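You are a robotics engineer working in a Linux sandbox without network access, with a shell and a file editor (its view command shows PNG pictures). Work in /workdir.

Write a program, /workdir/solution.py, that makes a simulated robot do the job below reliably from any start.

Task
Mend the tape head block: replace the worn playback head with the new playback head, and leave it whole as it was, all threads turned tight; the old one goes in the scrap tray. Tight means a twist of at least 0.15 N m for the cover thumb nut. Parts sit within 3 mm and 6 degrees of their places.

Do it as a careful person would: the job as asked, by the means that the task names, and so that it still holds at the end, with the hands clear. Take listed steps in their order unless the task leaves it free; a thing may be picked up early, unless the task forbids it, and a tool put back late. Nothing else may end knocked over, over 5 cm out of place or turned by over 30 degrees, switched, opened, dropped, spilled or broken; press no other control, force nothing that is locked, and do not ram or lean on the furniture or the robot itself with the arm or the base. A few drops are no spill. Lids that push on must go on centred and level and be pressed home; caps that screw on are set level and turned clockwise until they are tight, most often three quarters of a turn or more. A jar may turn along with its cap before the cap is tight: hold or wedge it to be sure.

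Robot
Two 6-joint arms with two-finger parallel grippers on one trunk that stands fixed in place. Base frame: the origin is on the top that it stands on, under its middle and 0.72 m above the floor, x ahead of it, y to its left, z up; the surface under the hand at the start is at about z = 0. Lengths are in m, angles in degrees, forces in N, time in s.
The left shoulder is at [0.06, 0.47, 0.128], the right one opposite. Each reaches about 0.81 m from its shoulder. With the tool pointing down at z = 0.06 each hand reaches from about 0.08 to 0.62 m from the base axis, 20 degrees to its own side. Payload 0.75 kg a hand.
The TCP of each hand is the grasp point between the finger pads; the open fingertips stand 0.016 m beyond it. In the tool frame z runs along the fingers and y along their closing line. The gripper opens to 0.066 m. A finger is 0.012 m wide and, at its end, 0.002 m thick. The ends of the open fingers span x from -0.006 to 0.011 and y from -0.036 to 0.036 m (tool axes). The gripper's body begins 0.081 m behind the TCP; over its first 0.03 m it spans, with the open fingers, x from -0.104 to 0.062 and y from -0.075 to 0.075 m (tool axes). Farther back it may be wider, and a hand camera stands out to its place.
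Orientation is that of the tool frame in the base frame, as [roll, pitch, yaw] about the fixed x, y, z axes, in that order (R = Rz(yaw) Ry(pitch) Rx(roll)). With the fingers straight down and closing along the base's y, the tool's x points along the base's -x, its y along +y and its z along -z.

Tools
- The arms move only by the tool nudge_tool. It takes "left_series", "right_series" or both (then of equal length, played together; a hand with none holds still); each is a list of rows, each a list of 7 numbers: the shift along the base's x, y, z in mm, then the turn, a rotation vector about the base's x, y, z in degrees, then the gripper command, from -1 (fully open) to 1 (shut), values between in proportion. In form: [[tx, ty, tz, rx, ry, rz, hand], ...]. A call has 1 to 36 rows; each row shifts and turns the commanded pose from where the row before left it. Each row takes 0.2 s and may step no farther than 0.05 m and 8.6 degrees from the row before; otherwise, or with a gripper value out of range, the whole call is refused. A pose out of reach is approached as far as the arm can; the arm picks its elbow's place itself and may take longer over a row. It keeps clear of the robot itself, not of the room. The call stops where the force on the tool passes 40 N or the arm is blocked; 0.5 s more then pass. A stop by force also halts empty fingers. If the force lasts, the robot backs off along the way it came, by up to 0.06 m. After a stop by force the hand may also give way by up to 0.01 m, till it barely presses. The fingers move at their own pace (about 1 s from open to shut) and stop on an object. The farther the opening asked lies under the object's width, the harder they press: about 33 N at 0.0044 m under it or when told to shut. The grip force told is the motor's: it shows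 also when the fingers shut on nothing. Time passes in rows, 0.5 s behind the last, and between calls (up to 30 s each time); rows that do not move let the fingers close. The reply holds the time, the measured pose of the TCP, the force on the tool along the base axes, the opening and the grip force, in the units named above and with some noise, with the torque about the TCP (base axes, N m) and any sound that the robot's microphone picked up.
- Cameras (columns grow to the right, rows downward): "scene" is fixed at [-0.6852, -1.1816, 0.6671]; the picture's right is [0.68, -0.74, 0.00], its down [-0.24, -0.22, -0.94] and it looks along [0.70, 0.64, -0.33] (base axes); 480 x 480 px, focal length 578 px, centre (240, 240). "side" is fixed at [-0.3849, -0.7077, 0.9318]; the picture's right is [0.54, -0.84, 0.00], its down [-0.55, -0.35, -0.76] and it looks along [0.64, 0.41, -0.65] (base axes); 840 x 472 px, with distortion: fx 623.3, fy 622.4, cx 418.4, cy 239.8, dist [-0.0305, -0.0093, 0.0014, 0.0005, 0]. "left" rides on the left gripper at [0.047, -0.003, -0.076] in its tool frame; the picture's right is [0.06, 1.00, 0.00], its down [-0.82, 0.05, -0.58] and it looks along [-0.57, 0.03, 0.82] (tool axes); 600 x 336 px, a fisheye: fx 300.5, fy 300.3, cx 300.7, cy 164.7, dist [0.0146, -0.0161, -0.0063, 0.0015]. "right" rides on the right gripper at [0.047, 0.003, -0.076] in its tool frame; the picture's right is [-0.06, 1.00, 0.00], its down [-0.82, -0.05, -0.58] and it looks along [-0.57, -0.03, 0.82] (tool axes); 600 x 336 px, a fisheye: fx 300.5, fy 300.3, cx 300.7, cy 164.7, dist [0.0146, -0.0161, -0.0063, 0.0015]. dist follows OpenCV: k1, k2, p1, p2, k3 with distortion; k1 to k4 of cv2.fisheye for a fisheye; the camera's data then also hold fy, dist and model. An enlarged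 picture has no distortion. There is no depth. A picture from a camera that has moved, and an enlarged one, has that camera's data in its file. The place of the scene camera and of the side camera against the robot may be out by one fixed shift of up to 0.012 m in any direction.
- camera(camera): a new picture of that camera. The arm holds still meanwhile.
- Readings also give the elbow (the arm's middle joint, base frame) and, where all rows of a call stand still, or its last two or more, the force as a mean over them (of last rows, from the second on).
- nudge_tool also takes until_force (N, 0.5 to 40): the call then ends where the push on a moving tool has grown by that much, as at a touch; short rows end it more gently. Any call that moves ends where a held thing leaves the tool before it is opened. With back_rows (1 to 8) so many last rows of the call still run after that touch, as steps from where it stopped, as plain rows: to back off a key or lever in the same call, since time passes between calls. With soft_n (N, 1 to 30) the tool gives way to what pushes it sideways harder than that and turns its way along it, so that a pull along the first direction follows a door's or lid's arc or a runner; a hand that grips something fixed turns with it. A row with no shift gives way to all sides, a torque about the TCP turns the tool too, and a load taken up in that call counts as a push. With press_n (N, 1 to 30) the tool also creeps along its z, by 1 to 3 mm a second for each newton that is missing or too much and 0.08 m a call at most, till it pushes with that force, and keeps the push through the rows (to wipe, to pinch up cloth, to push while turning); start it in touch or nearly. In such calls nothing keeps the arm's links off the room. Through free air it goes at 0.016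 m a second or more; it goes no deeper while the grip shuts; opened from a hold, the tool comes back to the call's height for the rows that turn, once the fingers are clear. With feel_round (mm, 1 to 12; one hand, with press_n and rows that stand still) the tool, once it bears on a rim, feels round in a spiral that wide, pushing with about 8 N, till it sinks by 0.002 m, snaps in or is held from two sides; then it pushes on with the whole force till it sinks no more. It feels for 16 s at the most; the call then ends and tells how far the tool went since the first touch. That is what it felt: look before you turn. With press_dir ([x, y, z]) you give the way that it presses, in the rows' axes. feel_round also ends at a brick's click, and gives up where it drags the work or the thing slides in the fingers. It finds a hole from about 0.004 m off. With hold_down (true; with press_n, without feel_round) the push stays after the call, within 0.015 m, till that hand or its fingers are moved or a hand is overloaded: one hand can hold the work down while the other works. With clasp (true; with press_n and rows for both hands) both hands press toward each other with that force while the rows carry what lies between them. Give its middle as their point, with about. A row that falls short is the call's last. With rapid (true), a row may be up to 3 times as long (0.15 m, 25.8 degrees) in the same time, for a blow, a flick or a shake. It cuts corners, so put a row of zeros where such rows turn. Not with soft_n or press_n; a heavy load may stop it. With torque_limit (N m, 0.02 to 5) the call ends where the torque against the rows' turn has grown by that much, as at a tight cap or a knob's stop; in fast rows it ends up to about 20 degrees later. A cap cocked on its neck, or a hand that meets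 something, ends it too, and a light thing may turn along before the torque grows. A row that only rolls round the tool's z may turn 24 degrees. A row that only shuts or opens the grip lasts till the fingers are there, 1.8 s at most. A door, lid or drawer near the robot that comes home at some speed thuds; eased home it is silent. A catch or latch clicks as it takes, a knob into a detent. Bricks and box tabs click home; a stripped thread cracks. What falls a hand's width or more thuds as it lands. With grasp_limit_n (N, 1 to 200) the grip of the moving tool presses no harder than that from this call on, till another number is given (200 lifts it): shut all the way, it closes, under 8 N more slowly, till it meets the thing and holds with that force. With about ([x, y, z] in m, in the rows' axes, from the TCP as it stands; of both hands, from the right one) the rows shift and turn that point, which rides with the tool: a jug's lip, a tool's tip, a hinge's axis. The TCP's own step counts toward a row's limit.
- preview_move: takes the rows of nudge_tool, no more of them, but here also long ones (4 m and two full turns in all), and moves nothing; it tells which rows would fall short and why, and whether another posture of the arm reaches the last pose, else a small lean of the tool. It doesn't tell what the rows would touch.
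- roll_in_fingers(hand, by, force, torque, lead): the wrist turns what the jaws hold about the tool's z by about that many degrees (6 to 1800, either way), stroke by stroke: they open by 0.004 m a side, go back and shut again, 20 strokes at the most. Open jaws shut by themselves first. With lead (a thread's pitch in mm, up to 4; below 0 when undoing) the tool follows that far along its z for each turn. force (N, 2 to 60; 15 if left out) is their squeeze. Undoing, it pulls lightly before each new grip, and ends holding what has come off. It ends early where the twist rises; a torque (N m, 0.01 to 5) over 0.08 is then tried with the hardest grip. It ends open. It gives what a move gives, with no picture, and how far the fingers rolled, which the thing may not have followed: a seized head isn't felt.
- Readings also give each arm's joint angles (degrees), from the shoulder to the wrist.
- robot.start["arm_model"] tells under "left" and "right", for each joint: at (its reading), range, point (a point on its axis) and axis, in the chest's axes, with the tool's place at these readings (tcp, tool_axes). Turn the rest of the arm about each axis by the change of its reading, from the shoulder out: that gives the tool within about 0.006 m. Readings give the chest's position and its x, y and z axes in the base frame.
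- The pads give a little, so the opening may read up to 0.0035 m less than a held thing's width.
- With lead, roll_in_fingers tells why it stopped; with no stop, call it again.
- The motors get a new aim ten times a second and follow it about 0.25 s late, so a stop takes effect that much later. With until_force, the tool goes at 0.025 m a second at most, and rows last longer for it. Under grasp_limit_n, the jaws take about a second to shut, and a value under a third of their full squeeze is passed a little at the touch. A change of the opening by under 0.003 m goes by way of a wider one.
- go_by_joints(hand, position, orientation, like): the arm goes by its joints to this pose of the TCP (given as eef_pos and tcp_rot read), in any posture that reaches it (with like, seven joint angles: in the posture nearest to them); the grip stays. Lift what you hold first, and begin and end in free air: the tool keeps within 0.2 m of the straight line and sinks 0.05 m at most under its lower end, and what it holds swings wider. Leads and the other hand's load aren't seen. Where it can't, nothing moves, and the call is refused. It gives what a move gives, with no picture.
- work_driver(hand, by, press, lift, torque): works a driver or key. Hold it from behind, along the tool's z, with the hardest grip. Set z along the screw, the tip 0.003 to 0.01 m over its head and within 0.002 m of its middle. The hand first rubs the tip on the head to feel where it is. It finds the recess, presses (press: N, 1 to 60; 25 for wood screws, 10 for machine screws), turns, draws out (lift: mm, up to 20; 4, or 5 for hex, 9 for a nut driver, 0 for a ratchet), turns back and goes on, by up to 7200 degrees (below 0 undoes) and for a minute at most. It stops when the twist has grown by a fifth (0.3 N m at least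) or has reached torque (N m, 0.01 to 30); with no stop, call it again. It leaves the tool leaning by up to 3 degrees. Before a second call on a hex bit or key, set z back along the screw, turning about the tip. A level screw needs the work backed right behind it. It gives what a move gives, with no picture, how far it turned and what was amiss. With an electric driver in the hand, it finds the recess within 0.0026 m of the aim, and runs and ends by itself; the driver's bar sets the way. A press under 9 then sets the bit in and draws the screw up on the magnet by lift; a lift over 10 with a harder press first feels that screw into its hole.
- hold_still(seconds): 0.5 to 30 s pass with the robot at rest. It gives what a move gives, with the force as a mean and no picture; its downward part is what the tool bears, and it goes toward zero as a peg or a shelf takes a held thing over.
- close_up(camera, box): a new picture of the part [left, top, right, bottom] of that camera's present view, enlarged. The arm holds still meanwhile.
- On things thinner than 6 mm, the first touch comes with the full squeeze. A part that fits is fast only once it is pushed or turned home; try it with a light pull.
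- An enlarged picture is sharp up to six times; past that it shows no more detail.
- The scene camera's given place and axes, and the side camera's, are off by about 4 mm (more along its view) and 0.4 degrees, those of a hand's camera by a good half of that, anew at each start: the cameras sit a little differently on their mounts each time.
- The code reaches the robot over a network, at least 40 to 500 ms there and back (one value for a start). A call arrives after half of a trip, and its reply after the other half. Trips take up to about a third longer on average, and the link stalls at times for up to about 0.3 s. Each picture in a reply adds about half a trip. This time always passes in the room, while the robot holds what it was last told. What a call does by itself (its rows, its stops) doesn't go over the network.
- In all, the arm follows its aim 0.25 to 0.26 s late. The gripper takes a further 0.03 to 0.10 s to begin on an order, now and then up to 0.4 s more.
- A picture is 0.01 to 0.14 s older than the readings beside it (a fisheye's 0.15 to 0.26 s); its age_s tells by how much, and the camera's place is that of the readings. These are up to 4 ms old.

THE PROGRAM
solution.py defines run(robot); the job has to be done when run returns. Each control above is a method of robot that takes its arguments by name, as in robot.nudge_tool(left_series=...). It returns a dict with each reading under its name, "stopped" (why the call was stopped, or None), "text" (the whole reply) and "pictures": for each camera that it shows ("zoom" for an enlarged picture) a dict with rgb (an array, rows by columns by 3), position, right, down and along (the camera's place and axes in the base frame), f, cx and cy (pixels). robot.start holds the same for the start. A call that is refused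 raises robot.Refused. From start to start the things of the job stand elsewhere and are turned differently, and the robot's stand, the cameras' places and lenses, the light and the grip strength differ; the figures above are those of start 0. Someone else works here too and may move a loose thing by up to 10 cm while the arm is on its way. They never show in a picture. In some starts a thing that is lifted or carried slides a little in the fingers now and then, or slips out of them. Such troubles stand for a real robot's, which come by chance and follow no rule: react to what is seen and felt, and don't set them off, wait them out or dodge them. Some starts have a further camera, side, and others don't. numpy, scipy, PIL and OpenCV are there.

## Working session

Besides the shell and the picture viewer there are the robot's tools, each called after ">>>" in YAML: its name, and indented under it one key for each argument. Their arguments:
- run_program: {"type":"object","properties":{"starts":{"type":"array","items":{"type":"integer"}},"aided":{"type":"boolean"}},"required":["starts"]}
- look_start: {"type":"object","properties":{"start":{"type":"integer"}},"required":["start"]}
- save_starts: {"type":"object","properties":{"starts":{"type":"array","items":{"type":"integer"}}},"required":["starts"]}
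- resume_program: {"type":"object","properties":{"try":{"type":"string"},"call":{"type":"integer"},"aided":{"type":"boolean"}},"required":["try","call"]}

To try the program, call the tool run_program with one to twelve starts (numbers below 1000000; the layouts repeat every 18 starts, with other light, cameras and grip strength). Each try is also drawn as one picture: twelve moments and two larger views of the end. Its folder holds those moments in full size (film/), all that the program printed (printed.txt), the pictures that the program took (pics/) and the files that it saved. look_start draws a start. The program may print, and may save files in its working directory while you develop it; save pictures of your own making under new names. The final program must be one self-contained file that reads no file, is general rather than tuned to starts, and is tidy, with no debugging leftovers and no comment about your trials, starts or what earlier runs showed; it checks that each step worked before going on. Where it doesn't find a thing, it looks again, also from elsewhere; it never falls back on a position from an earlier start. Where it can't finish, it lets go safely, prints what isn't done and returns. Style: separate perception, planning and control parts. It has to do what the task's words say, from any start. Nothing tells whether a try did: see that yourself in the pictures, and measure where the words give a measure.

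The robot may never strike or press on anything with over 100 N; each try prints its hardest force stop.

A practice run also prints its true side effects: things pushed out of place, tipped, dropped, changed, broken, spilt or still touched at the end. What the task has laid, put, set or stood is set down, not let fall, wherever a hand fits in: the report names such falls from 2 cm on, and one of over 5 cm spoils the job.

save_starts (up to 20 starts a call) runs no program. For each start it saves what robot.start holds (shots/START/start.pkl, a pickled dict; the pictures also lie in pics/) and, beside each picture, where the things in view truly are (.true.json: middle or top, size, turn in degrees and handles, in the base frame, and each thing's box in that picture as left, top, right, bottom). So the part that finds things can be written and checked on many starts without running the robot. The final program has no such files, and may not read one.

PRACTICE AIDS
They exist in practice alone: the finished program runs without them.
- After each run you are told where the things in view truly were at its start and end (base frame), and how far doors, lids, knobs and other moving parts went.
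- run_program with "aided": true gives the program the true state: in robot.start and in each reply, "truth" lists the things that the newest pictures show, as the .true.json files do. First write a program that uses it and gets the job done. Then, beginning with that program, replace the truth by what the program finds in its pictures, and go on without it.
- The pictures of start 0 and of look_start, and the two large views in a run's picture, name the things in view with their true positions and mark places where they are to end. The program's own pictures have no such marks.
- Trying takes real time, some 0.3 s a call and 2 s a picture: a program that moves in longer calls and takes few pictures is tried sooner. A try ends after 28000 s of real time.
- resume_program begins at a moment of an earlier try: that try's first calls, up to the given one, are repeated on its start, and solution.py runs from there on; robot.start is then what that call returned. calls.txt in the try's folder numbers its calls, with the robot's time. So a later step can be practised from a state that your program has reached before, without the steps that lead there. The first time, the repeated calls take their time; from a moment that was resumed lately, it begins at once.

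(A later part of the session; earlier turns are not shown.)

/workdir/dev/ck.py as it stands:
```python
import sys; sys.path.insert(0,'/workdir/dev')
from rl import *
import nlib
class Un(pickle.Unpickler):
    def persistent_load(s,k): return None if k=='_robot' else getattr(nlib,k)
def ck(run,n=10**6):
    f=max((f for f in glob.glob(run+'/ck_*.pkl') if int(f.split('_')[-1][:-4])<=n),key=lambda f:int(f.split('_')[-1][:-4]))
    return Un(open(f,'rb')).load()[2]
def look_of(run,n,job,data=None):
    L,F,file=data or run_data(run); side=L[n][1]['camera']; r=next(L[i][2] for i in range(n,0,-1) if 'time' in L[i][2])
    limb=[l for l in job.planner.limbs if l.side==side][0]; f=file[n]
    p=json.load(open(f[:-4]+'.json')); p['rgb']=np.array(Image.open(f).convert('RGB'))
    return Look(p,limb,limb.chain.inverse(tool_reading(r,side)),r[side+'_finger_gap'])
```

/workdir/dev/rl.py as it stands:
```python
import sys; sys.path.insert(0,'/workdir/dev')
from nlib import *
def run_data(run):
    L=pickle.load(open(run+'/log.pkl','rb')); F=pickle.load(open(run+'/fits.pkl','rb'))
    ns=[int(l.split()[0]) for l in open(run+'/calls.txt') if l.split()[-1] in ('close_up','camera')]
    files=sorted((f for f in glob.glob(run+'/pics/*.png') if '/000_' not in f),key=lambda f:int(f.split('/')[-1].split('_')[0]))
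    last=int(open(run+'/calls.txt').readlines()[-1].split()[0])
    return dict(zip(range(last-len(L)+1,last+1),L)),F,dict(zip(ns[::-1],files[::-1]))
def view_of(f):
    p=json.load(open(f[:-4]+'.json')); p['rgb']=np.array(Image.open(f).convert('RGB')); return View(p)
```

```bash
cd /workdir; cat dev/new/14_job.py
```

```text
# ======================================================================================================================
# Control: the job
# ======================================================================================================================

class Job:
    """The steps of the repair. Each checks its result, and is begun anew from what is then known if it fails."""
    TRIES = 8
    STROKE = 164.0
    TIGHT = 0.2  # N m beyond the wrist's friction, with a margin over what the nuts need
    TIGHT_ENOUGH = 0.26  # N m at which to stop turning

    def __init__(self, robot):
        self.link, self.bench = Link(robot), Bench()
        limbs = [Limb(side, robot.start, self.bench.world) for side in ('left', 'right')]
        self.terrain = Terrain(self.bench, [limb.chain.shoulder for limb in limbs])
        self.planner = Planner(self.bench, self.terrain, limbs)
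        self.hands = Hands(self.link, self.bench, self.planner)
        self.eyes = Eyes(self.bench, self.terrain, self.planner, self.hands)

    def steps(self):
        bench = self.bench
        steps = [('clear the view', self.hands.withdraw), ('find the head block', self.find_block)]
        steps += [(f'find the {thing.name}', self.locate, thing) for thing in (bench.tray, bench.new)]
        steps += [(f'take off the {part.name}', self.take_off, part)
                  for part in (*bench.nuts, bench.cover, bench.shield)]
        steps += [('put the worn head in the scrap tray', self.scrap, bench.worn)]
        steps += [(f'fit the {part.name}', self.put_on, part) for part in (bench.new, bench.shield, bench.cover)]
        return steps + [(f'tighten the {nut.name}', self.screw_on, nut) for nut in bench.nuts]

    def run(self, steps):
        for index, (name, step, *arguments) in enumerate(steps):
            if not self.attempt(name, step, *arguments):
                print('Not done: ' + '; '.join(name for name, *_ in steps[index:]) + '.')
                break
        else:
            print('The head block is mended.')
        if not self.attempt('free the hands', self.free_hands):
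            self.attempt('let go', self.let_go_here)
        self.attempt('clear the hands', self.hands.park)

    def attempt(self, name, step, *arguments):
        for failures in range(self.TRIES):
            try:
                if failures:
                    self.recover()
                step(*arguments)
                return True
            except Trouble as trouble:
                print(f'Could not {name} yet: {trouble}.')
        return False

    def recover(self):
        """Gets the working hand into free air, and makes the planner shy of the pose at which it failed."""
        arm = self.hands.arm
        if arm:
            self.planner.failures.append((arm.side, arm.goal))
            if self.hands.still_holding():
                arm.retreat(raised(arm.pose, self.hands.part.depth + 0.01))
            else:
                arm.set_fingers(max(arm.opening, arm.gap + 6 * MM))
                self.hands.back_off()

    def find_block(self):
        """Surveys the table, finds the block and calibrates both arms on it."""
        self.eyes.survey(self.eyes.LOOKOUTS[0])
        outlook = self.eyes.outlook
        self.terrain.chart(outlook)
        self.locate(self.bench.block)
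        for limb in sorted(self.planner.limbs, key=lambda limb: limb is not self.hands.arm.limb):
            self.eyes.calibrate(limb)
        self.terrain.chart(outlook)

    def locate(self, *things):
        """Finds those of the things that are lost. A part lost over its seat may have dropped back onto it."""
        for thing in things:
            if thing.state == 'lost':
                self.free_hands()
                if not (thing in self.bench.parts and self.dropped_on_seat(thing)):
                    self.eyes.find(thing)

    def dropped_on_seat(self, part):
        if part.last_seen is None:
            return False
        place = inv(self.bench.pose(self.bench.block) @ part.seat) @ part.last_seen
        if np.linalg.norm(place[:2, 3]) > 0.012:
            return False
        offset = self.eyes.seating(part, flat(0, 0, min(part.depth / 2, 5 * MM)), 5)
        if offset is not None:
            self.bench.mark(part, 'seated', offset)
        return offset is not None

    def free_hands(self):
        if self.hands.arm and self.hands.still_holding():
            self.carry(self.hands.part, self.planner.aside, self.set_down)

    def let_go_here(self):
        """Lowers the held part onto whatever is under it, as there is no better place for it."""
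        if self.hands.still_holding():
            self.hands.lower(raised(self.hands.arm.pose, -self.hands.held_pose[2, 3]))
            self.hands.let_go(14 * MM)

    def carry(self, part, goals, finish):
        """Brings a part to one of the goals for it, setting it down on the way where a new grip is needed."""
        for _ in range(4):
            if part.state != 'held':
                self.locate(self.bench.block, part)
                move = self.planner.next_move(part, self.bench.pose(part), goals(part))
                self.pick(part, move.limb, move.grip)
            move = self.planner.next_move(part, self.hands.held_pose, goals(part), self.hands.hold())
            if move.final:
                return finish(part, move.pose)
            self.set_down(part, move.pose)
        raise Trouble(f'the {part.name} gets no nearer to its place')

    def reach_for(self, part, limb, tool, opening):
        """Brings the open fingers round a part, to a pose of the tool in its frame, looking twice on the way."""
        bench, arm = self.bench, self.hands.use(limb)
        landmark = bench.block if part.state == 'seated' else part

        def aim(distance):
            return drawn_back(bench.pose(part) @ tool, distance)
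        farthest = next((distance for distance in (0.06, 0.05, 0.04)
                         if np.isfinite(self.planner.strain(limb, aim(distance)))), 0.035)
        arm.opening = arm.OPEN
        self.hands.go(aim(farthest))
        self.eyes.confirm(landmark, arm.look())
        arm.opening = opening
        arm.slide(aim(0.022), 12 * MM)
        self.eyes.confirm(landmark, arm.look())
        arm.settle(aim(0.02), across=0.8 * MM, along=2 * MM)
        arm.slide(aim(0))
        arm.settle(aim(0), across=1.2 * MM, along=1.5 * MM, tries=3)
        return arm

    def pick(self, part, limb, grip):
        seated = part.state == 'seated'
        lift = part.depth - part.rise + 0.012 if seated else 0.022
        arm = self.reach_for(part, limb, grip.pose, grip.width + (8.5 if seated else 14) * MM)
        self.hands.close_on(part, grip)
        arm.slide(raised(arm.pose, lift))
        self.eyes.see_held(arm.look())

    def set_down(self, part, pose, carrier=None):
        """Lays the held part at a pose on the table, or in the carrier, which may have moved since it was seen."""
        bench, hands, arm = self.bench, self.hands, self.hands.arm
        place = inv(bench.pose(carrier)) @ pose if carrier else pose

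        def tool(height):
            return raised(bench.pose(carrier) @ place if carrier else place, height) @ inv(hands.in_hand)
        hands.go(within_reach(arm.chain, tool(0.035)))
        look = arm.look()
        self.eyes.see_held(look)
        if carrier:
            self.eyes.confirm(carrier, look)
        elif not self.eyes.shows_bare(look, part, pose):
            self.terrain.occupy(pose[:3, 3])
            raise Trouble(f'something lies where the {part.name} was to go')
        arm.slide(tool(0.008), 9 * MM)
        if hands.lower(tool(0)) > 6 * MM:
            self.terrain.occupy(pose[:3, 3])
            raise Trouble(f'the {part.name} met something above the table')
        pose = flat(*(hands.held_pose - pose)[:2, 3]) @ pose
        bench.world.declare(part.name, pose, spread((1.5, 1.5, 0.3), (0.3, 0.3, 2), frame(axes=pose[:3, :3].T)))
        if hands.hold()[1].from_above:
            bench.mark(part, 'loose')
        else:
            bench.lose(part, pose)
        hands.let_go(14 * MM)

    def take_off(self, part):
        self.locate(self.bench.block, part)
        if part in self.bench.nuts and part.state == 'seated':
            self.unscrew(part)
        self.carry(part, self.planner.aside, self.set_down)

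    def scrap(self, part):
        tray = self.bench.tray
        self.locate(self.bench.block, tray, part)
        if not self.lies_in(part, tray):
            self.carry(part, self.planner.in_tray, lambda part, pose: self.set_down(part, pose, tray))
            self.bench.lose(part, self.bench.world[part.name])
            self.locate(part)
            if not self.lies_in(part, tray):
                raise Trouble(f'the {part.name} lies beside the tray')

    def lies_in(self, part, tray):
        if part.state != 'loose':
            return False
        corners = apply(inv(self.bench.pose(tray)) @ self.bench.pose(part), part.shape.corners)
        return np.all(np.abs(corners[:, :2]) < tray.size[:2] / 2)

    def put_on(self, part, rest=0.0):
        """Puts a part on its seat, where it comes to rest that far above it."""
        def sits():
            distance, angle = apart(flat(0, 0, np.clip(part.rise, 0, rest)), part.offset)
            return part.state == 'seated' and distance < 2.8 * MM and (angle < 6 or part in self.bench.nuts)
        self.locate(self.bench.block, part)
        if part.state == 'seated':
            self.check_seating(part)
        if not sits():
            self.carry(part, self.planner.on_seat, lambda part, pose: self.insert(part, pose, rest))
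            self.check_seating(part)
            if not sits():
                raise Trouble(f'the {part.name} does not sit right')

    def check_seating(self, part):
        offset = self.eyes.seating(part, part.offset, 3)
        if offset is None:
            self.bench.lose(part, self.bench.pose(part))
            raise Trouble(f'the {part.name} is not on its seat')
        self.bench.mark(part, 'seated', offset)

    def insert(self, part, pose, rest):
        """Lines the held part up over its seat, by pictures that show both, and presses it home."""
        bench, hands, arm = self.bench, self.hands, self.hands.arm
        place = raised(inv(bench.pose(bench.block)) @ pose, rest)
        entry = part.depth - rest

        def tool(height):
            return raised(bench.pose(bench.block) @ place, height) @ inv(hands.in_hand)
        for move, height in ((hands.go, 0.015), (arm.slide, 0.003)):
            move(tool(entry + height))
            look = arm.look()
            self.eyes.see_held(look)
            self.eyes.confirm(bench.block, look)
        arm.settle(tool(entry + 0.003), across=0.35 * MM, along=1.5 * MM, tip=hands.tip)
        height = self.press_home(tool(0), snaps=part is bench.new)
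        if height > 3.5 * MM:
            raise Trouble(f'the {part.name} sticks {height:.3f} m above its seat')
        bench.mark(part, 'seated', flat(0, 0, rest))
        hands.let_go(8.5 * MM)

    def press_home(self, tool, snaps):
        """Lowers the held part till it is home, pressing harder and feeling round if need be; gives its height."""
        arm, self.link.sounds = self.hands.arm, ''
        for feel, push in ((False, 0), (False, 7), (True, 0), (False, 14)):
            if feel:
                arm.feel_round()
                tool = raised(arm.pose, -arm.height_over(tool))
            height = self.hands.lower(tool, push)
            if 'snap' in self.link.sounds if snaps else height < 2.5 * MM:
                break
        return height

    def turn(self, nut, way, rounds, squeeze):
        """Turns a nut, clockwise if the way is 1, in rounds of four strokes, following it along its thread."""
        limb, tool = self.planner.turning(nut, way * self.STROKE)
        arm = self.reach_for(nut, limb, tool, 0.03)
        for _ in range(rounds):
            arm.strokes(way * self.STROKE, 4, squeeze)
            self.bench.mark(nut, 'seated', flat(0, 0, np.clip(nut.rise - way * 1.6 * MM, 0, THREAD)))
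            self.eyes.confirm(self.bench.block, arm.look())
            arm.settle(self.bench.pose(nut) @ tool, across=0.7 * MM, along=1.5 * MM, tries=5)
        return arm

    def unscrew(self, nut):
        if nut.rise < THREAD - 2 * MM:
            self.turn(nut, -1, 2 + int((THREAD - nut.rise) / (1.6 * MM)), 200)
            self.hands.back_off()
            self.check_seating(nut)
            if nut.rise < THREAD - 2 * MM:
                raise Trouble(f'the {nut.name} has not come up its thread')

    def screw_on(self, nut):
        self.put_on(nut, THREAD)
        arm = self.turn(nut, 1, min(1 + int(nut.rise / (1.6 * MM)), 4), 10)
        torque = 0.0
        for _ in range(4):
            if torque < self.TIGHT:
                torque = self.tighten(arm)
        self.hands.back_off()
        self.check_seating(nut)
        if torque < self.TIGHT or nut.rise > 2.5 * MM:
            raise Trouble(f'the {nut.name} took {torque:.2f} N m and stands {nut.rise:.4f} m above the cover')
        print(f'The {nut.name} is tight: {torque:.2f} N m.')

    def tighten(self, arm):
        """One slow stroke with the hardest grip; gives the highest torque that the nut took."""
        frictions = []
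        for _ in range(3):
            arm.roll(3)
            frictions.append(arm.twisting)
        arm.set_fingers(0, grasp_limit_n=200)
        turned, torques = 9, [0.0]
        while turned < self.STROKE - 5 and torques[-1] < self.TIGHT_ENOUGH:
            arm.roll(5)
            turned += 5
            torques.append(arm.twisting - np.mean(frictions))
        arm.set_fingers(0.03)
        arm.roll(-turned)
        return max(torques)


def run(robot):
    job = Job(robot)
    job.run(job.steps())
```

```bash
cd /workdir; cat dev/new/00_head.py dev/new/01_geom.py dev/new/06_kin.py dev/new/07_world.py dev/new/08_things.py
```

```text
"""Mends the tape head block: takes it apart, swaps the worn playback head for the new one and rebuilds it.

The hand cameras find every part by fitting a model of its edges. The same fits calibrate the soft arms as they work.
Lengths are in metres and angles in degrees; the outlines of the models are in millimetres.
"""
from contextlib import suppress
from dataclasses import dataclass

import cv2
import numpy as np
from scipy import ndimage
from scipy.spatial.transform import Rotation

MM = 0.001
UP = np.array([0.0, 0.0, 1.0])


class Trouble(Exception):
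    """A step did not work out."""
# ======================================================================================================================
# Geometry
# ======================================================================================================================

def unit(vector):
    vector = np.asarray(vector, float)
    return vector / np.maximum(np.linalg.norm(vector, axis=-1, keepdims=True), 1e-12)


def wrap(degrees):
    return (degrees + 180.0) % 360.0 - 180.0


def rot(vector):
    """The rotation matrix of a rotation vector in degrees."""
    return cv2.Rodrigues(np.radians(np.asarray(vector, float)))[0]


def frame(position=(0, 0, 0), axes=None):
    pose = np.eye(4)
    pose[:3, 3] = position
    if axes is not None:
        pose[:3, :3] = axes
    return pose


def flat(x, y, z=0.0, yaw=0.0):
    """A level frame."""
    return frame((x, y, z), rot((0, 0, yaw)))


def inv(pose):
    return frame(-pose[:3, :3].T @ pose[:3, 3], pose[:3, :3].T)


def apply(pose, points):
    return np.asarray(points, float) @ pose[:3, :3].T + pose[:3, 3]


def raised(pose, height):
    return flat(0, 0, height) @ pose


def drawn_back(tool, distance):
    """The tool's pose moved back along its fingers."""
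    return tool @ flat(0, 0, -distance)


def twist(step):
    """The frame displaced by a step (shift in m, turn in radians)."""
    return frame(step[:3], rot(np.degrees(step[3:])))


def untwist(pose):
    return np.concatenate([pose[:3, 3], Rotation.from_matrix(pose[:3, :3]).as_rotvec()])


def apart(pose, other):
    """The distance and the angle between two poses."""
    step = untwist(inv(pose) @ other)
    return np.linalg.norm(step[:3]), np.degrees(np.linalg.norm(step[3:]))


def adjoint(pose):
    """Carries a small step from the pose's own frame into its parent frame."""
    matrix = np.zeros((6, 6))
    matrix[:3, :3] = matrix[3:, 3:] = pose[:3, :3]
    matrix[:3, 3:] = np.cross(pose[:3, 3], pose[:3, :3].T).T
    return matrix


def spread(shift_mm, turn_deg, axes=None):
    """The covariance of a step with these standard deviations, along the axes of a frame if one is given."""
    sigma = np.concatenate([np.broadcast_to(shift_mm, 3) * MM, np.radians(np.broadcast_to(turn_deg, 3))])
    carry = np.eye(6) if axes is None else adjoint(axes)
    return carry @ np.diag(sigma ** 2) @ carry.T


def plane_grid(xs, ys, z):
    return np.stack(np.broadcast_arrays(xs[:, None], ys[None], z), -1)
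# ======================================================================================================================
# Perception: where the arms and the things are
# ======================================================================================================================

def tool_reading(reply, side):
    return frame(reply[side + '_eef_pos'], Rotation.from_euler('xyz', reply[side + '_tcp_rot'], True).as_matrix())


class Chain:
    """The kinematics of an arm with a waist, a shoulder, an elbow and a wrist whose three axes meet."""
    AXES = np.eye(3)[[2, 1, 1, 2, 1, 2]]

    def __init__(self, model, chest):
        rest, self.limits, points, axes = (np.delete(model[key], 2, 0) for key in ('at', 'range', 'point', 'axis'))
        self.shoulder = points[1] + chest
        self.upper, self.fore, self.hand = np.linalg.norm(np.diff([*points[[1, 2, 4]], model['tcp']], axis=0), axis=1)
        upper = points[2] - points[1]
        self.crook = np.degrees(np.arctan2(upper @ np.cross(axes[1], UP), upper[2])) - rest[1]
        self.links = np.outer([0, self.upper, self.fore, 0, 0, self.hand], UP)
        self.links[1] = rot((0, self.crook, 0)) @ self.links[1]

    def joints(self, angles):
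        """The tool's pose, and a point on each joint's axis and its direction."""
        point, turned, points, axes = self.shoulder, np.eye(3), [], []
        for axis, angle, link in zip(self.AXES, angles, self.links):
            points.append(point)
            axes.append(turned @ axis)
            turned = turned @ rot(axis * angle)
            point = point + turned @ link
        return frame(point, turned), np.array(points), np.array(axes)

    def forward(self, angles):
        return self.joints(angles)[0]

    def jacobian(self, angles):
        """The tool's step, in its own frame, for a radian of each joint."""
        tool, points, axes = self.joints(angles)
        return np.hstack([np.cross(axes, tool[:3, 3] - points) @ tool[:3, :3], axes @ tool[:3, :3]]).T

    def wrist(self, poses):
        """The middle of the wrist, from the shoulder."""
        return poses[..., :3, 3] - self.hand * poses[..., :3, 2] - self.shoulder

    def span(self, bend):
        """The distance from shoulder to wrist with the elbow bent that far."""
        return np.sqrt(self.upper ** 2 + self.fore ** 2 + 2 * self.upper * self.fore * np.cos(np.radians(bend)))

    def inverse(self, poses):
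        """The joint angles, elbow up, of one pose or many; the arm is stretched toward a pose out of reach."""
        x, y, z = np.moveaxis(self.wrist(poses), -1, 0)
        waist = np.arctan2(y, x)
        cosine = (x * x + y * y + z * z - self.upper ** 2 - self.fore ** 2) / (2 * self.upper * self.fore)
        bend = np.arccos(np.clip(cosine, -1, 1))
        upper = np.arctan2(np.hypot(x, y), z) - np.arctan2(np.sin(bend), self.upper / self.fore + np.cos(bend))
        rows = [poses[..., k, :3] for k in range(3)]
        for angle, (a, b) in ((waist, (0, 1)), (upper + bend, (2, 0))):
            cos, sin = np.cos(angle)[..., None], np.sin(angle)[..., None]
            rows[a], rows[b] = cos * rows[a] + sin * rows[b], cos * rows[b] - sin * rows[a]
        wrist = (np.arctan2(rows[1][..., 2], rows[0][..., 2]), np.arccos(np.clip(rows[2][..., 2], -1, 1)),
                 np.arctan2(rows[2][..., 1], -rows[2][..., 0]))
        return np.degrees(np.stack([waist, upper, bend, *wrist], -1)) + [0, -self.crook, self.crook, 0, 0, 0]

    def leeway(self, angles):
        """How far each joint is from the end of its range, a straight elbow or wrist counting as an end."""
        lows = np.maximum(self.limits[:, 0], [-180, -180, self.crook + 3, -180, 3, -180])
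        return np.minimum(angles - lows, self.limits[:, 1] - angles)
class World:
    """A Kalman filter over the errors of the arms and cameras and the poses of the things."""

    def __init__(self):
        self.values, self.slots = {}, {}
        self.covariance = np.zeros((0, 0))

    def __getitem__(self, name):
        return self.values[name]

    def declare(self, name, value, covariance):
        """Takes in a pose or a vector, forgetting what was known of it."""
        if name not in self.slots:
            self.slots[name] = slice(len(self.covariance), len(self.covariance) + len(covariance))
            self.covariance = np.pad(self.covariance, (0, len(covariance)))
        slot = self.slots[name]
        self.values[name] = value
        self.covariance[slot, :] = self.covariance[:, slot] = 0
        self.covariance[slot, slot] = covariance

    def loosen(self, name, covariance):
        self.covariance[self.slots[name], self.slots[name]] += covariance

    def _matrix(self, slopes):
        matrix = np.zeros((6, len(self.covariance)))
        for name, slope in slopes.items():
            matrix[:, self.slots[name]] += slope
        return matrix

    def expect(self, model):
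        """The pose that the model of a measurement predicts, and its covariance."""
        pose, slopes = model(self.values)
        matrix = self._matrix(slopes)
        return pose, matrix @ self.covariance @ matrix.T

    def learn(self, model, fit):
        """Takes in a measured pose."""
        values, change = self.values, np.zeros(len(self.covariance))
        noise = fit.covariance + spread(0.1, 0.03)
        for _ in range(3):
            pose, slopes = model(values)
            matrix = self._matrix(slopes)
            gain = np.linalg.solve(matrix @ self.covariance @ matrix.T + noise, matrix @ self.covariance).T
            change = gain @ (untwist(inv(pose) @ fit.pose) + matrix @ change)
            values = {name: value @ twist(change[self.slots[name]]) if value.ndim == 2
                      else value + change[self.slots[name]] for name, value in self.values.items()}
        rest = np.eye(len(change)) - gain @ matrix
        self.values, self.covariance = values, rest @ self.covariance @ rest.T + gain @ noise @ gain.T


class Limb:
    """Where an arm and its camera truly are, given what the motors read."""

    def __init__(self, side, start, world):
        self.side, self.world = side, world
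        self.chain = Chain(start['arm_model'][side], np.array(start['chest position']))
        self.joints, self.mount = side + ' joints', side + ' mount'
        self.table_colour, self.learnt_at = None, None
        mount = inv(tool_reading(start, side)) @ View(start['pictures'][side]).pose_as_read
        world.declare(self.mount, mount, spread(2.2, 0.25))
        world.declare(self.joints, np.zeros(8), np.diag(np.radians([2, 2, 2, 2, 2, 2, 4, 4]) ** 2))

    def levers(self, angles):
        """The lever of the hand's weight about each joint."""
        tool, points, axes = self.chain.joints(angles)
        return np.sum(np.cross(tool[:3, 3] - 0.09 * tool[:3, 2] - points, -UP) * axes, 1)

    def error_slopes(self, angles):
        """How each joint's error grows with its offset and with the give of shoulder and elbow under weight."""
        return np.hstack([np.eye(6), np.diag(self.levers(angles))[:, 1:3]])

    def true_angles(self, angles, values=None):
        return angles + np.degrees(self.error_slopes(angles) @ (values or self.world.values)[self.joints])

    def readings_for(self, true):
        """What the motors read when the joints truly stand at these angles."""
        angles = true
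        for _ in range(3):
            angles = angles + true - self.true_angles(angles)
        return angles

    def tool(self, angles):
        return self.chain.forward(self.true_angles(angles))

    def moved_to(self, angles):
        """Trusts the joints' errors less, the farther the joints have gone since these were last measured."""
        if self.learnt_at is not None:
            travel = np.append(np.abs(angles - self.learnt_at), [0, 0])
            self.world.loosen(self.joints, np.diag(np.radians(0.008) ** 2 * travel))
        self.learnt_at = angles

    def sight_of(self, name, angles):
        """The model of a thing's pose in the camera's frame."""
        def model(values):
            true = self.true_angles(angles, values)
            in_tool = inv(self.chain.forward(true)) @ values[name]
            in_camera = inv(values[self.mount]) @ in_tool
            joints = -adjoint(inv(in_tool)) @ self.chain.jacobian(true) @ self.error_slopes(angles)
            return in_camera, {name: np.eye(6), self.mount: -adjoint(inv(in_camera)), self.joints: joints}
        return model

    def sight_of_held(self, name):
        """The same for a thing whose pose is kept in the tool's frame."""
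        def model(values):
            in_camera = inv(values[self.mount]) @ values[name]
            return in_camera, {name: np.eye(6), self.mount: -adjoint(inv(in_camera))}
        return model

    def sight_of_fingers(self, values):
        return inv(values[self.mount]), {self.mount: -adjoint(values[self.mount])}


class Look(View):
    """A picture from a hand's camera, with the readings of its arm."""

    def __init__(self, picture, limb, angles, gap):
        super().__init__(picture)
        self.limb, self.angles, self.gap = limb, angles, gap
        self.block_fingers(inv(limb.world[limb.mount]), gap)

    @property
    def camera(self):
        return self.limb.tool(self.angles) @ self.limb.world[self.limb.mount]

    def colour(self, name):
        return self.likeness(name, self.limb.table_colour)

    def at(self, image, points):
        """The image's values at a grid of points in the room, and which of these points the picture shows."""
        pixels = self.project(apply(inv(self.camera), points))
        return sample(image, pixels), self.shows(pixels)

    def colour_share(self, thing, pose):
        """How much of a thing's coloured faces has its colour here, with the thing at a pose in the camera's frame."""
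        points, areas = thing.shape.paint_seen_from(inv(pose)[:3, 3])
        pixels = self.project(apply(pose, points))[None]
        areas = areas * self.shows(pixels)[0]
        return sample(self.colour(thing.colour), pixels)[0] @ areas / areas.sum() if areas.any() else 0.0


def commonest_colour(looks):
    """The chroma and brightness that fill most of the working area in these pictures: those of the table."""
    area = plane_grid(np.arange(0.1, 0.4, 0.01), np.arange(-0.35, 0.35, 0.01), 0.0)
    samples = [look.at(np.dstack([look.chroma, look.light]), area) for look in looks]
    colours = np.vstack([values[shown] for values, shown in samples])
    near = np.linalg.norm((colours - np.median(colours, 0))[:, :2], axis=1) < 0.08
    return np.median(colours[near] if near.any() else colours, 0)
@dataclass(eq=False)
class Grip:
    """The tool's pose in a part's frame, how wide the part is there, and how poor a hold that makes."""
    pose: np.ndarray
    width: float
    cost: float = 0.0

    @property
    def from_above(self):
        return self.pose[2, 2] < -0.95


def grips(height, widths, leans):
    """Grips round a point on a part's axis; widths gives the part's width and a cost for each heading of the hand."""
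    return [Grip(hand_pose([0, 0, height * MM], heading, lean) @ flat(-3 * MM, 0, -12.5 * MM), width * MM, cost)
            for heading, (width, cost) in widths.items() for lean in leans]


def hand_pose(position, heading, lean=0.0):
    """The tool pointing down, its camera looking along the heading; a lean tips the fingers that way."""
    return frame(position, rot((0, 0, heading)) @ rot((0, -lean, 0)) @ np.diag([-1.0, 1.0, -1.0]))


class Thing:
    """Something on the table; its pose is kept in the world's filter under its name."""

    def __init__(self, name, shape, colour, rests=(((0, 0, 0), 360),)):
        """Each rest is a turn that lays the thing on one of its faces, and the yaw after which it then looks alike."""
        self.name, self.shape, self.colour = name, shape, colour
        self.state, self.last_seen = 'lost', None
        self.rests = []
        for turn, period in rests:
            corners = shape.corners @ rot(turn).T
            low, high = corners.min(0), corners.max(0)
            self.rests.append((frame(-np.append((low + high)[:2] / 2, low[2] * any(turn)), rot(turn)), period))

    @property
    def size(self):
        return np.ptp(self.shape.corners, axis=0)

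    @property
    def middle(self):
        return self.shape.corners.min(0) + self.size / 2

    def lies(self):
        """The poses about the origin that a picture can tell apart; of two alike, the one nearer to the last."""
        step = np.clip(np.degrees(8 * MM / self.size.max()), 4, 10)
        last = 0 if self.last_seen is None else np.degrees(np.arctan2(self.last_seen[1, 0], self.last_seen[0, 0]))
        return [flat(0, 0, 0, last + yaw) @ rest for rest, period in self.rests
                for yaw in np.arange(-period / 2, period / 2, step)]


class Part(Thing):
    """A thing that the hands move. It is seated on the block, loose on the table, held or lost."""

    def __init__(self, name, shape, colour, rests, holds, seat, depth):
        """The depth is how far above its seat the part first meets the block."""
        super().__init__(name, shape, colour, rests)
        self.grips, self.seat, self.depth = holds, flat(*np.array(seat) * MM), depth * MM
        self.state, self.offset = 'seated', np.eye(4)

    @property
    def rise(self):
        """How far above its seat the part is while it is on the block."""
        return self.offset[2, 3]


class Bench:
    """The things of the job and what is known of them."""

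    def __init__(self):
        self.world = World()
        any_face = [(turn, 360) for turn in ((0, 0, 0), (90, 0, 0), (-90, 0, 0), (0, 90, 0), (0, -90, 0), (180, 0, 0))]
        leans = (0, 25, -25, 40, -40, 90, -90, 140, -140, 180)
        head_grips = grips(22.5, {90: (21, 0), -90: (21, 0), 0: (21, 2), 180: (21, 2)}, leans)
        self.worn, self.new = (Part(name, head_shape(), colour, any_face, head_grips, (PLAY, 0, 19), 7)
                               for name, colour in (('worn head', 'brown'), ('new head', 'blue')))
        self.new.state = 'lost'
        shield_grips = grips(31.5, {90: (30, 0), -90: (30, 0), 0: (30, 2), 180: (30, 2)}, leans)
        self.shield = Part('hum shield', shield_shape(), 'brass', any_face, shield_grips, (PLAY, 0, 17), 34)
        cover_grips = grips(10.5, {0: (15, 0), 180: (15, 0)}, (0, 25, -25))
        self.cover = Part('cover', cover_shape(), 'teal', [((0, 0, 0), 180)], cover_grips, (0, 0, 58), 16)
        nut_grips = grips(8.5, {heading: (20.5, 0) for heading in range(0, 360, 30)}, (0, 40, -40, 90, -90))
        self.nuts = [Part(name, nut_shape(), None, [((0, 0, 0), 1), ((90, 0, 0), 180)], nut_grips, (x, 0, 62), 12)
                     for name, x in zip(('first nut', 'second nut'), STUDS)]
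        self.parts = [self.worn, self.new, self.shield, self.cover, *self.nuts]
        self.tray = Thing('scrap tray', tray_shape(), 'red', [((0, 0, 0), 180)])
        self.plate = plate_shape()
        self.block = Thing('head block', self.plate, 'teal')
        self.rebuild()

    def rebuild(self):
        """Makes the block's shape that of the plate with the parts that are on it now."""
        self.block.shape = self.block_without(None)

    def block_without(self, absent):
        shape = Shape(self.plate.spacing / MM).add(self.plate, np.eye(4))
        for part in self.parts:
            if part.state == 'seated' and part is not absent:
                shape.add(part.shape, part.seat @ part.offset, painted=part is self.cover)
        return shape

    def mark(self, thing, state, offset=np.eye(4)):
        thing.state, thing.offset = state, offset
        self.rebuild()

    def lose(self, thing, pose):
        """Notes that a thing has to be looked for, and where it was last."""
        thing.last_seen = pose
        self.mark(thing, 'lost')

    def pose(self, thing):
        if thing.state == 'seated':
            return self.world[self.block.name] @ thing.seat @ thing.offset
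        return self.world[thing.name]

    def standing(self):
        """The things whose places on the table are known."""
        return [thing for thing in (self.block, self.tray, *self.parts) if thing.state == 'loose']
```

```bash
cd /workdir; ls runs | tail -8; tail -70 solution.py; cat runs/025*/printed.txt | head -150
```

```text
022_start17
022_start3
023_start0
024_start1
024_start11
024_start3
024_start9
025_start9
            arm.settle(self.bench.pose(nut) @ tool, across=0.7 * MM, along=1.5 * MM, tries=5)
        return arm

    def unscrew(self, nut):
        if nut.rise < THREAD - 2 * MM:
            self.turn(nut, -1, 2 + int((THREAD - nut.rise) / (1.6 * MM)), 200)
            self.hands.back_off()
            self.check_seating(nut)
            if nut.rise < THREAD - 2 * MM:
                raise Trouble(f'the {nut.name} has not come up its thread')

    def screw_on(self, nut):
        self.put_on(nut, THREAD)
        arm = self.turn(nut, 1, min(1 + int(nut.rise / (1.6 * MM)), 4), 10)
        torque = 0.0
        for _ in range(4):
            if torque < self.TIGHT:
                torque = self.tighten(arm)
        self.hands.back_off()
        self.check_seating(nut)
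        if torque < self.TIGHT or nut.rise > 2.5 * MM:
            raise Trouble(f'the {nut.name} took {torque:.2f} N m and stands {nut.rise:.4f} m above the cover')
        print(f'The {nut.name} is tight: {torque:.2f} N m.')

    def tighten(self, arm):
        """One slow stroke with the hardest grip; gives the highest torque that the nut took."""
        frictions = []
        for _ in range(3):
            arm.roll(3)
            frictions.append(arm.twisting)
        arm.set_fingers(0, grasp_limit_n=200)
        turned, torques = 9, [0.0]
        while turned < self.STROKE - 5 and torques[-1] < self.TIGHT_ENOUGH:
            arm.roll(5)
            turned += 5
            torques.append(arm.twisting - np.mean(frictions))
        arm.set_fingers(0.03)
        arm.roll(-turned)
        return max(torques)


def run(robot):
    job = Job(robot)
    job.run(job.steps())


def run(robot):
    np.set_printoptions(precision=2, suppress=True, linewidth=200)
    job = Job(robot); job.hands.withdraw(); f = open('events.txt', 'w', buffering=1)
    arm = job.hands.use(job.planner.limbs[0]); ch = arm.chain; R = job.link
    def gbj(q):
        aim = ch.forward(q)
        R.call('go_by_joints', hand=arm.side, position=aim[:3, 3].tolist(), orientation=Rotation.from_matrix(aim[:3, :3]).as_euler('xyz', degrees=True).tolist(), like=R.readings[arm.side + '_joint angles'])
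        arm.aim = aim
    def series(tag, c, how, n=3):
        t = R.readings['time']
        (gbj(c) if how == 'g' else arm.send([c] * how)); t = R.readings['time'] - t
        Q = [arm.angles]
        for k in range(n):
            arm.send([c]); Q.append(arm.angles)
        Q = np.array(Q) - q0
        print(tag, how, 'dt %.1f' % t, 'cmd', (c - c0)[[1, 2, 4]], 'j2', Q[:, 1], 'j3', Q[:, 2], 'j5', Q[:, 4], file=f)
    for base in ([-41, 44.5, 44, 0, 88, -11], [-41, 25, 80, 0, 75, -11]):
        arm.swing(paced(ch, joint_line(ch, [arm.angles, np.array(base, float)])))
        q0 = arm.angles; c0 = ch.inverse(arm.aim); print('at', q0, 'cmd-q', c0 - q0, file=f)
        series('still', c0, 1)
        e = np.eye(6)
        for how in (1, 'g'):
            for d in (1.2 * e[1], 0 * e[1], -1.2 * e[1], 0 * e[1], 1.2 * (e[2] - e[4]), 0 * e[1], -1.2 * (e[2] - e[4]), 0 * e[1]):
                series('step', c0 + d, how)
```

```bash
cd /workdir; cat dev/harness.py; cat dev/build.sh; cat dev/k4.py; cat dev/maps.py
```

```text
import pickle, time, sys, types, traceback, builtins
RESUME=None
STEPS=None
np.set_printoptions(precision=1, suppress=True, linewidth=200)
_G=globals(); _LOG=[]; _EV=open('events.txt','a',buffering=1); _J=[None]; _N0=[0]; _TRUTH={}; _FITS=[]
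class _Pk(pickle.Pickler):
    def persistent_id(s,o):
        if isinstance(o,type) and _G.get(o.__name__) is o and o.__module__==_G['__name__']: return o.__name__
        if isinstance(o,_Rec): return '_robot'
class _Un(pickle.Unpickler):
    def persistent_load(s,k): return _G[k]
def _ev(*a):
    t=_J[0].link.readings['time'] if _J[0] else 0
    builtins.print(f'#{_N0[0]+len(_LOG)} t{t:.0f}',*a,file=_EV)
def print(*a):
    _ev('**',*a); builtins.print(f'#{_N0[0]+len(_LOG)}',*[str(x)[:200] for x in a])
class _Rec:
    def __init__(s,r): s.r=r; s.start=r.start; s.Refused=r.Refused
    def __getattr__(s,name):
        def f(**k):
            r=getattr(s.r,name)(**k)
            _LOG.append((name,k,{a:(b if a!='pictures' else {c:{e:f for e,f in d.items() if e!='rgb'} for c,d in b.items()}) for a,b in r.items()}))
            heard=[x for x in r['text'].splitlines() if x.startswith('heard')]
            heard+=[x for x in r['text'].splitlines() if 'out of reach' in x]
            if heard or r.get('stopped'): _ev('  !',heard,r.get('stopped'))
            return r
        return f
def _p(T): return f"{T[:3,3]*1000} yaw{np.degrees(np.arctan2(T[1,0],T[0,0])):.0f} up{T[2,2]:.2f}"
def _wrap(cls,name,after=None,before=None):
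    f=getattr(cls,name)
    def g(s,*a,**k):
        if before: before(s,*a,**k)
        t=time.process_time(); r=f(s,*a,**k)
        if after: after(s,r,time.process_time()-t,*a,**k)
        return r
    setattr(cls,name,g)
_search=search; _last=[]
def search(view,shape,guess,prior,screens=()):
    f=_search(view,shape,guess,prior,screens); _last.append((f,untwist(inv(guess)@f.pose)))
    _FITS.append((_N0[0]+len(_LOG),getattr(view,'n',0),len(shape.edges),guess,f.pose,f.support,Trace(view,shape,guess,screens).pixels.astype(np.float32),Trace(view,shape,f.pose,screens).pixels.astype(np.float32),prior)); return f
def _fits():
    o=' '.join(f"{f.support:.2f}/{f.length:.0f}"+(f"{e[:3]*1000}{np.degrees(e[3:])}" if len(_last)<3 else '') for f,e in _last); _last.clear(); return o
def _num(s,r,t,*a,**k): r.n=_N0[0]+len(_LOG)
_wrap(Arm,'look',_num)
_wrap(Eyes,'_follow',lambda s,r,t,look,name,*a,**k:_ev('  see',name,look.limb.side[0],r,_fits(),_p(s.world[name])),lambda s,*a,**k:_last and _ev('  fits',_fits()))
_wrap(Eyes,'_examine',lambda s,r,t,th,spot:_ev(' examine',th.name,spot*1000,r,_fits(),r and _p(s.world[th.name]),f'cpu{t:.0f}'))
_wrap(Eyes,'seating',lambda s,r,t,p,*a:_ev(' seating',p.name,_fits(),r is not None and untwist(r)*[1000,1000,1000,57.3,57.3,57.3]))
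_wrap(Eyes,'calibrate',lambda s,r,t,l:_ev(' calibrated',l.side,np.degrees(s.world[l.joints]),s.world[l.mount][:3,3]*1000))
_wrap(Look,'colour_share',lambda s,r,t,*a:_ev('  colour',round(float(r),2)))
_wrap(Planner,'next_move',lambda s,r,t,p,*a:_ev(' plan',p.name,r.limb.side,'final' if r.final else 'halt',_p(r.pose),'grip z',r.grip.pose[:3,2],'q',r.limb.chain.inverse(r.pose@r.grip.pose).round(),f'cpu{t:.1f}'))
def _set(s,r,t,pose,*a,**k):
    e=untwist(inv(s.pose)@pose); _ev('  settle',len(_LOG)-s._n,e[:3]*1000,np.degrees(e[3:]))
_wrap(Arm,'settle',_set,lambda s,*a,**k:setattr(s,'_n',len(_LOG)))
def _de(s,r,t,pose,tip,push=0):
    P=[inv(pose@tip)@s.limb.tool(s.chain.inverse(tool_reading(x[2],s.side)))@tip for x in _LOG[s._n-2:] if 'time' in x[2]][-(len(_LOG)-s._n+1):-1]
    _ev('  descend',push,' '.join('%.1f,%.1f,%.1f'%tuple(p[:3,3]*[1000,1000,-1000]) for p in P),'F',[round(x[2][s.side+'_contact_force'][2]) for x in _LOG[s._n:]])
_wrap(Arm,'descend',_de,lambda s,*a,**k:setattr(s,'_n',len(_LOG)))
_wrap(Eyes,'shows_bare',lambda s,r,t,*a:r or _ev('  not bare'))
_wrap(Arm,'feel_round',lambda s,r,t:_ev('  feel',[x for x in _LOG[-2][2]['text'].splitlines() if 'touch' in x]))
_wrap(Arm,'swing',lambda s,r,t,tr:_ev('  swing',s.side[0],len(tr),'top %.0f'%max(s.chain.forward(q)[2,3]*1000 for q in tr),'miss',(s.pose-s.chain.forward(tr[-1]))[:3,3]*1000))
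_wrap(Hands,'close_on',lambda s,r,t,p,g:_ev(' closed',p.name,s.arm.gap,s.arm.link.readings[s.arm.side+'_grasp_force']))
def _tq(s,r,t,arm): _ev(' tighten',np.round([-tool_reading(x[2],arm.side)[:3,2]@x[2][arm.side+'_wrist_torque']*100 for x in _LOG[s._n:] if 'left_eef_pos' in x[2]]).astype(int).tolist(),'->%.2f'%r)
_wrap(Job,'tighten',_tq,lambda s,*a:setattr(s,'_n',len(_LOG)))
def _dump():
    pickle.dump(_LOG,open('log.pkl','wb')); pickle.dump(_FITS,open('fits.pkl','wb'))
def _ck(s,name,*a):
    n=_N0[0]+len(_LOG); _ev('STEP',name,f'cpu{time.process_time():.0f}'); keep=s.eyes.outlook
    if name not in ('clear the view','find the head block','free the hands','clear the hands'):
        if not name.startswith('find'): s.eyes.outlook=[]
        _Pk(open(f'ck_{n}.pkl','wb')).dump((n,name,s)); s.eyes.outlook=keep
    _dump()
_wrap(Job,'attempt',None,_ck)
def run(robot):
    _G['_robot']=_Rec(robot)
    try:
        if RESUME:
            _N0[0],name,job=_Un(open(RESUME,'rb')).load(); steps=job.steps(); steps=steps[[s[0] for s in steps].index(name):]
        else:
            job=Job(_robot); steps=job.steps()
        _J[0]=job
        job.run(steps[:STEPS])
    except Exception:
        _ev(traceback.format_exc()); builtins.print(traceback.format_exc()[-900:])
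    finally: _dump()
#!/bin/bash
# build.sh [dev]: concatenates dev/new into solution.py; with dev, appends the logging harness
cd /workdir; python - "$@" <<'P'
import glob,sys
parts=[open(f).read().strip('\n') for f in sorted(glob.glob('dev/new/*.py'))]
text='\n\n\n'.join(parts)+'\n'
if len(sys.argv)>1: text+='\n\n'+open('dev/harness.py').read().replace('RESUME=None','RESUME='+(repr(sys.argv[2]) if len(sys.argv)>2 else 'None')).replace('STEPS=None','STEPS='+(sys.argv[3] if len(sys.argv)>3 else 'None'))
open('solution.py','w').write(text); print(len(text.splitlines()),'lines')
P
import sys; sys.path.insert(0,'/workdir/dev')
from k3 import *
run,a,b=sys.argv[1],int(sys.argv[2]),int(sys.argv[3])
L,F,file=run_data('runs/'+run); s=int(run.split('start')[1])
start=pickle.load(open(f'/workdir/shots/{s%18}/start.pkl','rb')); w=World()
for side in ('left','right'):
    limb=Limb(side,start,w); aim=None; q0=None
    for i,(n,k,r) in L.items():
        if 'time' not in r: continue
        q=limb.chain.inverse(tool_reading(r,side)); aims=[]
        if n=='go_by_joints' and k['hand']==side: aim=frame(k['position'],Rotation.from_euler('xyz',k['orientation'],True).as_matrix()); aims=[aim,aim,aim]
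        elif side+'_series' in k and aim is not None:
            aims=[aim]
            for row in k[side+'_series']: aim=frame(aim[:3,3]+np.array(row[:3])*MM,rot(row[3:6])@aim[:3,:3]); aims.append(aim)
        if aims and a<=i<=b:
            C=limb.chain.inverse(np.array(aims)); D=C[max(0,len(C)-4)] if len(C)==6 else C[-2]
            print(i,side[0],len(C)-1,f"t{r['time']:.1f}",' | '.join(f"j{j+1} q {q[j]:.2f} d{q[j]-q0[j]:+.2f} drv{D[j]-q[j]:+.2f} end{C[-1][j]-q[j]:+.2f}" for j in (1,2,4)),'z%.1f'%(r[side+'_eef_pos'][2]*1000),r[side+'_joint angles'][1:4:2])
        q0=q
import sys; sys.path.insert(0,'/workdir/dev')
from ck import *
def truth(s):
    T={}
    for f in glob.glob(f'/workdir/shots/{s%18}/pics/*.true.json'):
        d=json.load(open(f))
        for t in (d if isinstance(d,list) else d.get('things',d)): T[t['name']]=t
    return T
def picture(t,s,T=None,extra=()):
    T=T or truth(s)
    im=np.ascontiguousarray(np.dstack([t.ceiling*~t.explained/0.27*255,t.known()/0.08*255,t.bare*90]).clip(0,255).astype(np.uint8))
    def px(p): c=t.cells(np.array(p)); return (int(c[1]),int(c[0]))
    for n,x in T.items():
        if any(k in n for k in('leaflet','board','plate','scrap')) or n=='playback head':
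            c=np.array(x.get('centre',x.get('top'))); R=rot((0,0,x['yaw'])); a0,b0=x['size'][:2]
            cv2.polylines(im,[np.array([px(c+R@[a*a0/2,b*b0/2,0]) for a,b in ((1,1),(1,-1),(-1,-1),(-1,1))])],True,(0,255,255))
    for k,p in enumerate(extra): cv2.circle(im,px(p),6-k,(255,255,0),1)
    im=np.ascontiguousarray(im[::-1,::-1]); cv2.putText(im,str(s),(5,260),0,0.7,(255,255,255),2)
    return im
if __name__=='__main__':
    ims=[]
    for run in sys.argv[1:]:
        fs=sorted(int(f.split('_')[-1][:-4]) for f in glob.glob(f'runs/{run}/ck_*.pkl')); job=ck('runs/'+run,fs[1]); s=int(run.split('start')[1])
        L,_,_=run_data('runs/'+run); T={}
        for i in sorted(L)[:40]:
            for x in L[i][2].get('truth') or []: T.setdefault(x['name'],x)
        ims.append(picture(job.terrain,s,T,job.terrain.leads(job.bench.new,job.eyes.outlook)[:3]))
    tile(ims,'/tmp/a.png',4)
```

```bash
cd /workdir; cat runs/025_start9/events.txt; ls runs/025_start9; cat dev/ev.sh; cat dev/ck.py
```

```text
at [-41.11  43.66  45.28  -0.08  87.37 -11.28] cmd-q [ 0.11 -0.67 -1.71  0.08  0.63  0.28]
still 1 dt 0.8 cmd [0. 0. 0.] j2 [ 0.   -0.09 -0.12 -0.09] j3 [-0.02  0.13  0.18  0.12] j5 [ 0.02 -0.14 -0.16 -0.12]
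step 1 dt 0.8 cmd [1.2 0.  0. ] j2 [0.49 0.51 0.54 0.44] j3 [-0.4  -0.44 -0.49 -0.31] j5 [0.32 0.34 0.36 0.18]
step 1 dt 0.8 cmd [0. 0. 0.] j2 [0.44 0.5  0.41 0.46] j3 [-0.66 -0.93 -0.8  -0.93] j5 [0.44 0.64 0.5  0.58]
step 1 dt 0.8 cmd [-1.2  0.   0. ] j2 [0.42 0.42 0.5  0.48] j3 [-0.86 -0.89 -0.85 -0.85] j5 [0.47 0.49 0.57 0.59]
step 1 dt 0.8 cmd [0. 0. 0.] j2 [0.5  0.45 0.42 0.42] j3 [-0.65 -0.5  -0.44 -0.44] j5 [0.37 0.27 0.23 0.25]
step 1 dt 0.8 cmd [ 0.   1.2 -1.2] j2 [0.28 0.28 0.39 0.37] j3 [0.19 0.21 0.02 0.08] j5 [-0.74 -0.76 -0.58 -0.62]
step 1 dt 0.8 cmd [0. 0. 0.] j2 [0.29 0.31 0.32 0.27] j3 [-0.16 -0.24 -0.28 -0.26] j5 [0.   0.06 0.08 0.1 ]
step 1 dt 0.8 cmd [ 0.  -1.2  1.2] j2 [0.21 0.26 0.27 0.16] j3 [-1.22 -1.4  -1.46 -1.28] j5 [1.04 1.16 1.2  1.04]
step 1 dt 0.8 cmd [0. 0. 0.] j2 [0.27 0.23 0.2  0.18] j3 [-1.15 -0.89 -0.82 -0.76] j5 [0.51 0.38 0.34 0.3 ]
step g dt 0.8 cmd [1.2 0.  0. ] j2 [0.69 0.69 0.71 0.71] j3 [-0.98 -0.94 -0.97 -0.93] j5 [0.41 0.37 0.37 0.33]
step g dt 0.8 cmd [0. 0. 0.] j2 [0.79 0.74 0.72 0.72] j3 [-1.24 -1.16 -1.11 -1.11] j5 [0.57 0.45 0.43 0.43]
step g dt 0.8 cmd [-1.2  0.   0. ] j2 [0.7  0.68 0.71 0.57] j3 [-1.17 -1.23 -1.36 -1.16] j5 [0.61 0.59 0.67 0.51]
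step g dt 0.8 cmd [0. 0. 0.] j2 [0.56 0.7  0.73 0.64] j3 [-0.87 -1.73 -1.8  -1.66] j5 [0.15 0.93 0.97 0.83]
step g dt 0.8 cmd [ 0.   1.2 -1.2] j2 [0.63 0.58 0.58 0.7 ] j3 [-1.01 -0.86 -0.82 -1.  ] j5 [ 0.07 -0.03 -0.07  0.09]
step g dt 0.8 cmd [0. 0. 0.] j2 [0.65 0.65 0.7  0.7 ] j3 [-1.16 -1.22 -1.33 -1.35] j5 [0.61 0.67 0.73 0.75]
step g dt 0.8 cmd [ 0.  -1.2  1.2] j2 [0.6  0.51 0.54 0.55] j3 [-2.66 -2.55 -2.65 -2.72] j5 [2.07 1.95 2.01 2.05]
step g dt 0.8 cmd [0. 0. 0.] j2 [0.63 0.62 0.59 0.58] j3 [-1.98 -1.91 -1.82 -1.77] j5 [1.14 1.08 1.02 0.97]
at [-40.96  25.22  80.35  -0.1   74.42 -10.83] cmd-q [-0.04 -1.49 -0.75  0.1   0.58 -0.17]
still 1 dt 0.8 cmd [0. 0. 0.] j2 [-0.01 -0.01 -0.01 -0.04] j3 [-0.01 -0.01 -0.02  0.02] j5 [0.02 0.02 0.03 0.02]
step 1 dt 0.7 cmd [1.2 0.  0. ] j2 [-0.01  0.07  0.07  0.09] j3 [ 0.12 -0.03 -0.02 -0.03] j5 [-0.11  0.06  0.05  0.04]
step 1 dt 0.8 cmd [0. 0. 0.] j2 [0.07 0.07 0.07 0.08] j3 [-0.02 -0.03 -0.07 -0.1 ] j5 [0.18 0.2  0.24 0.26]
step 1 dt 0.8 cmd [-1.2  0.   0. ] j2 [-0.3  -0.32 -0.35 -0.36] j3 [-0.02 -0.04 -0.01 -0.03] j5 [0.15 0.18 0.18 0.21]
step 1 dt 0.8 cmd [0. 0. 0.] j2 [-0.36 -0.39 -0.39 -0.38] j3 [-0.01  0.01 -0.02 -0.06] j5 [0.25 0.21 0.23 0.26]
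step 1 dt 0.8 cmd [ 0.   1.2 -1.2] j2 [-0.41 -0.41 -0.41 -0.41] j3 [0.62 0.67 0.71 0.73] j5 [-0.51 -0.55 -0.58 -0.59]
step 1 dt 1.0 cmd [0. 0. 0.] j2 [-0.42 -0.41 -0.38 -0.43] j3 [0.36 0.27 0.18 0.22] j5 [0.17 0.26 0.32 0.23]
step 1 dt 0.8 cmd [ 0.  -1.2  1.2] j2 [-0.44 -0.44 -0.49 -0.47] j3 [-0.87 -1.08 -1.04 -1.11] j5 [1.42 1.64 1.55 1.6 ]
step 1 dt 0.8 cmd [0. 0. 0.] j2 [-0.45 -0.47 -0.48 -0.5 ] j3 [-0.75 -0.68 -0.64 -0.59] j5 [0.92 0.87 0.85 0.81]
step g dt 0.8 cmd [1.2 0.  0. ] j2 [-0.05 -0.    0.    0.07] j3 [-0.54 -0.41 -0.4  -0.49] j5 [0.52 0.43 0.42 0.54]
step g dt 0.8 cmd [0. 0. 0.] j2 [0.04 0.05 0.05 0.04] j3 [-0.47 -0.5  -0.51 -0.52] j5 [0.56 0.6  0.62 0.64]
step g dt 0.9 cmd [-1.2  0.   0. ] j2 [-0.21 -0.24 -0.26 -0.27] j3 [-0.52 -0.52 -0.51 -0.53] j5 [0.56 0.58 0.59 0.62]
step g dt 0.8 cmd [0. 0. 0.] j2 [-0.32 -0.32 -0.32 -0.32] j3 [-0.37 -0.37 -0.37 -0.37] j5 [0.38 0.38 0.38 0.38]
step g dt 0.8 cmd [ 0.   1.2 -1.2] j2 [-0.34 -0.31 -0.33 -0.34] j3 [0.48 0.45 0.5  0.54] j5 [-0.45 -0.45 -0.48 -0.51]
step g dt 0.9 cmd [0. 0. 0.] j2 [-0.33 -0.31 -0.29 -0.34] j3 [ 0.23  0.02 -0.04 -0.  ] j5 [0.11 0.28 0.33 0.24]
step g dt 0.8 cmd [ 0.  -1.2  1.2] j2 [-0.37 -0.36 -0.34 -0.38] j3 [-1.1  -1.18 -1.25 -1.3 ] j5 [1.37 1.44 1.47 1.56]
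step g dt 0.8 cmd [0. 0. 0.] j2 [-0.35 -0.34 -0.36 -0.36] j3 [-0.74 -0.72 -0.66 -0.65] j5 [0.77 0.76 0.71 0.69]
calls.txt
events.txt
film
film.png
pics
printed.txt
solution.py
#!/bin/bash
# ev.sh run from to [width]
awk -v a=$2 -v b=$3 '{n=substr($1,2)+0; if (n>=a && n<=b) print}' /workdir/runs/$1/events.txt | sed 's/  */ /g;s/\[ /[/g;s/-0\. /0 /g;s/-0\.\]/0]/g' | cut -c1-${4:-200}
import sys; sys.path.insert(0,'/workdir/dev')
from rl import *
import nlib
class Un(pickle.Unpickler):
    def persistent_load(s,k): return None if k=='_robot' else getattr(nlib,k)
def ck(run,n=10**6):
    f=max((f for f in glob.glob(run+'/ck_*.pkl') if int(f.split('_')[-1][:-4])<=n),key=lambda f:int(f.split('_')[-1][:-4]))
    return Un(open(f,'rb')).load()[2]
def look_of(run,n,job,data=None):
    L,F,file=data or run_data(run); side=L[n][1]['camera']; r=next(L[i][2] for i in range(n,0,-1) if 'time' in L[i][2])
    limb=[l for l in job.planner.limbs if l.side==side][0]; f=file[n]
    p=json.load(open(f[:-4]+'.json')); p['rgb']=np.array(Image.open(f).convert('RGB'))
    return Look(p,limb,limb.chain.inverse(tool_reading(r,side)),r[side+'_finger_gap'])
```

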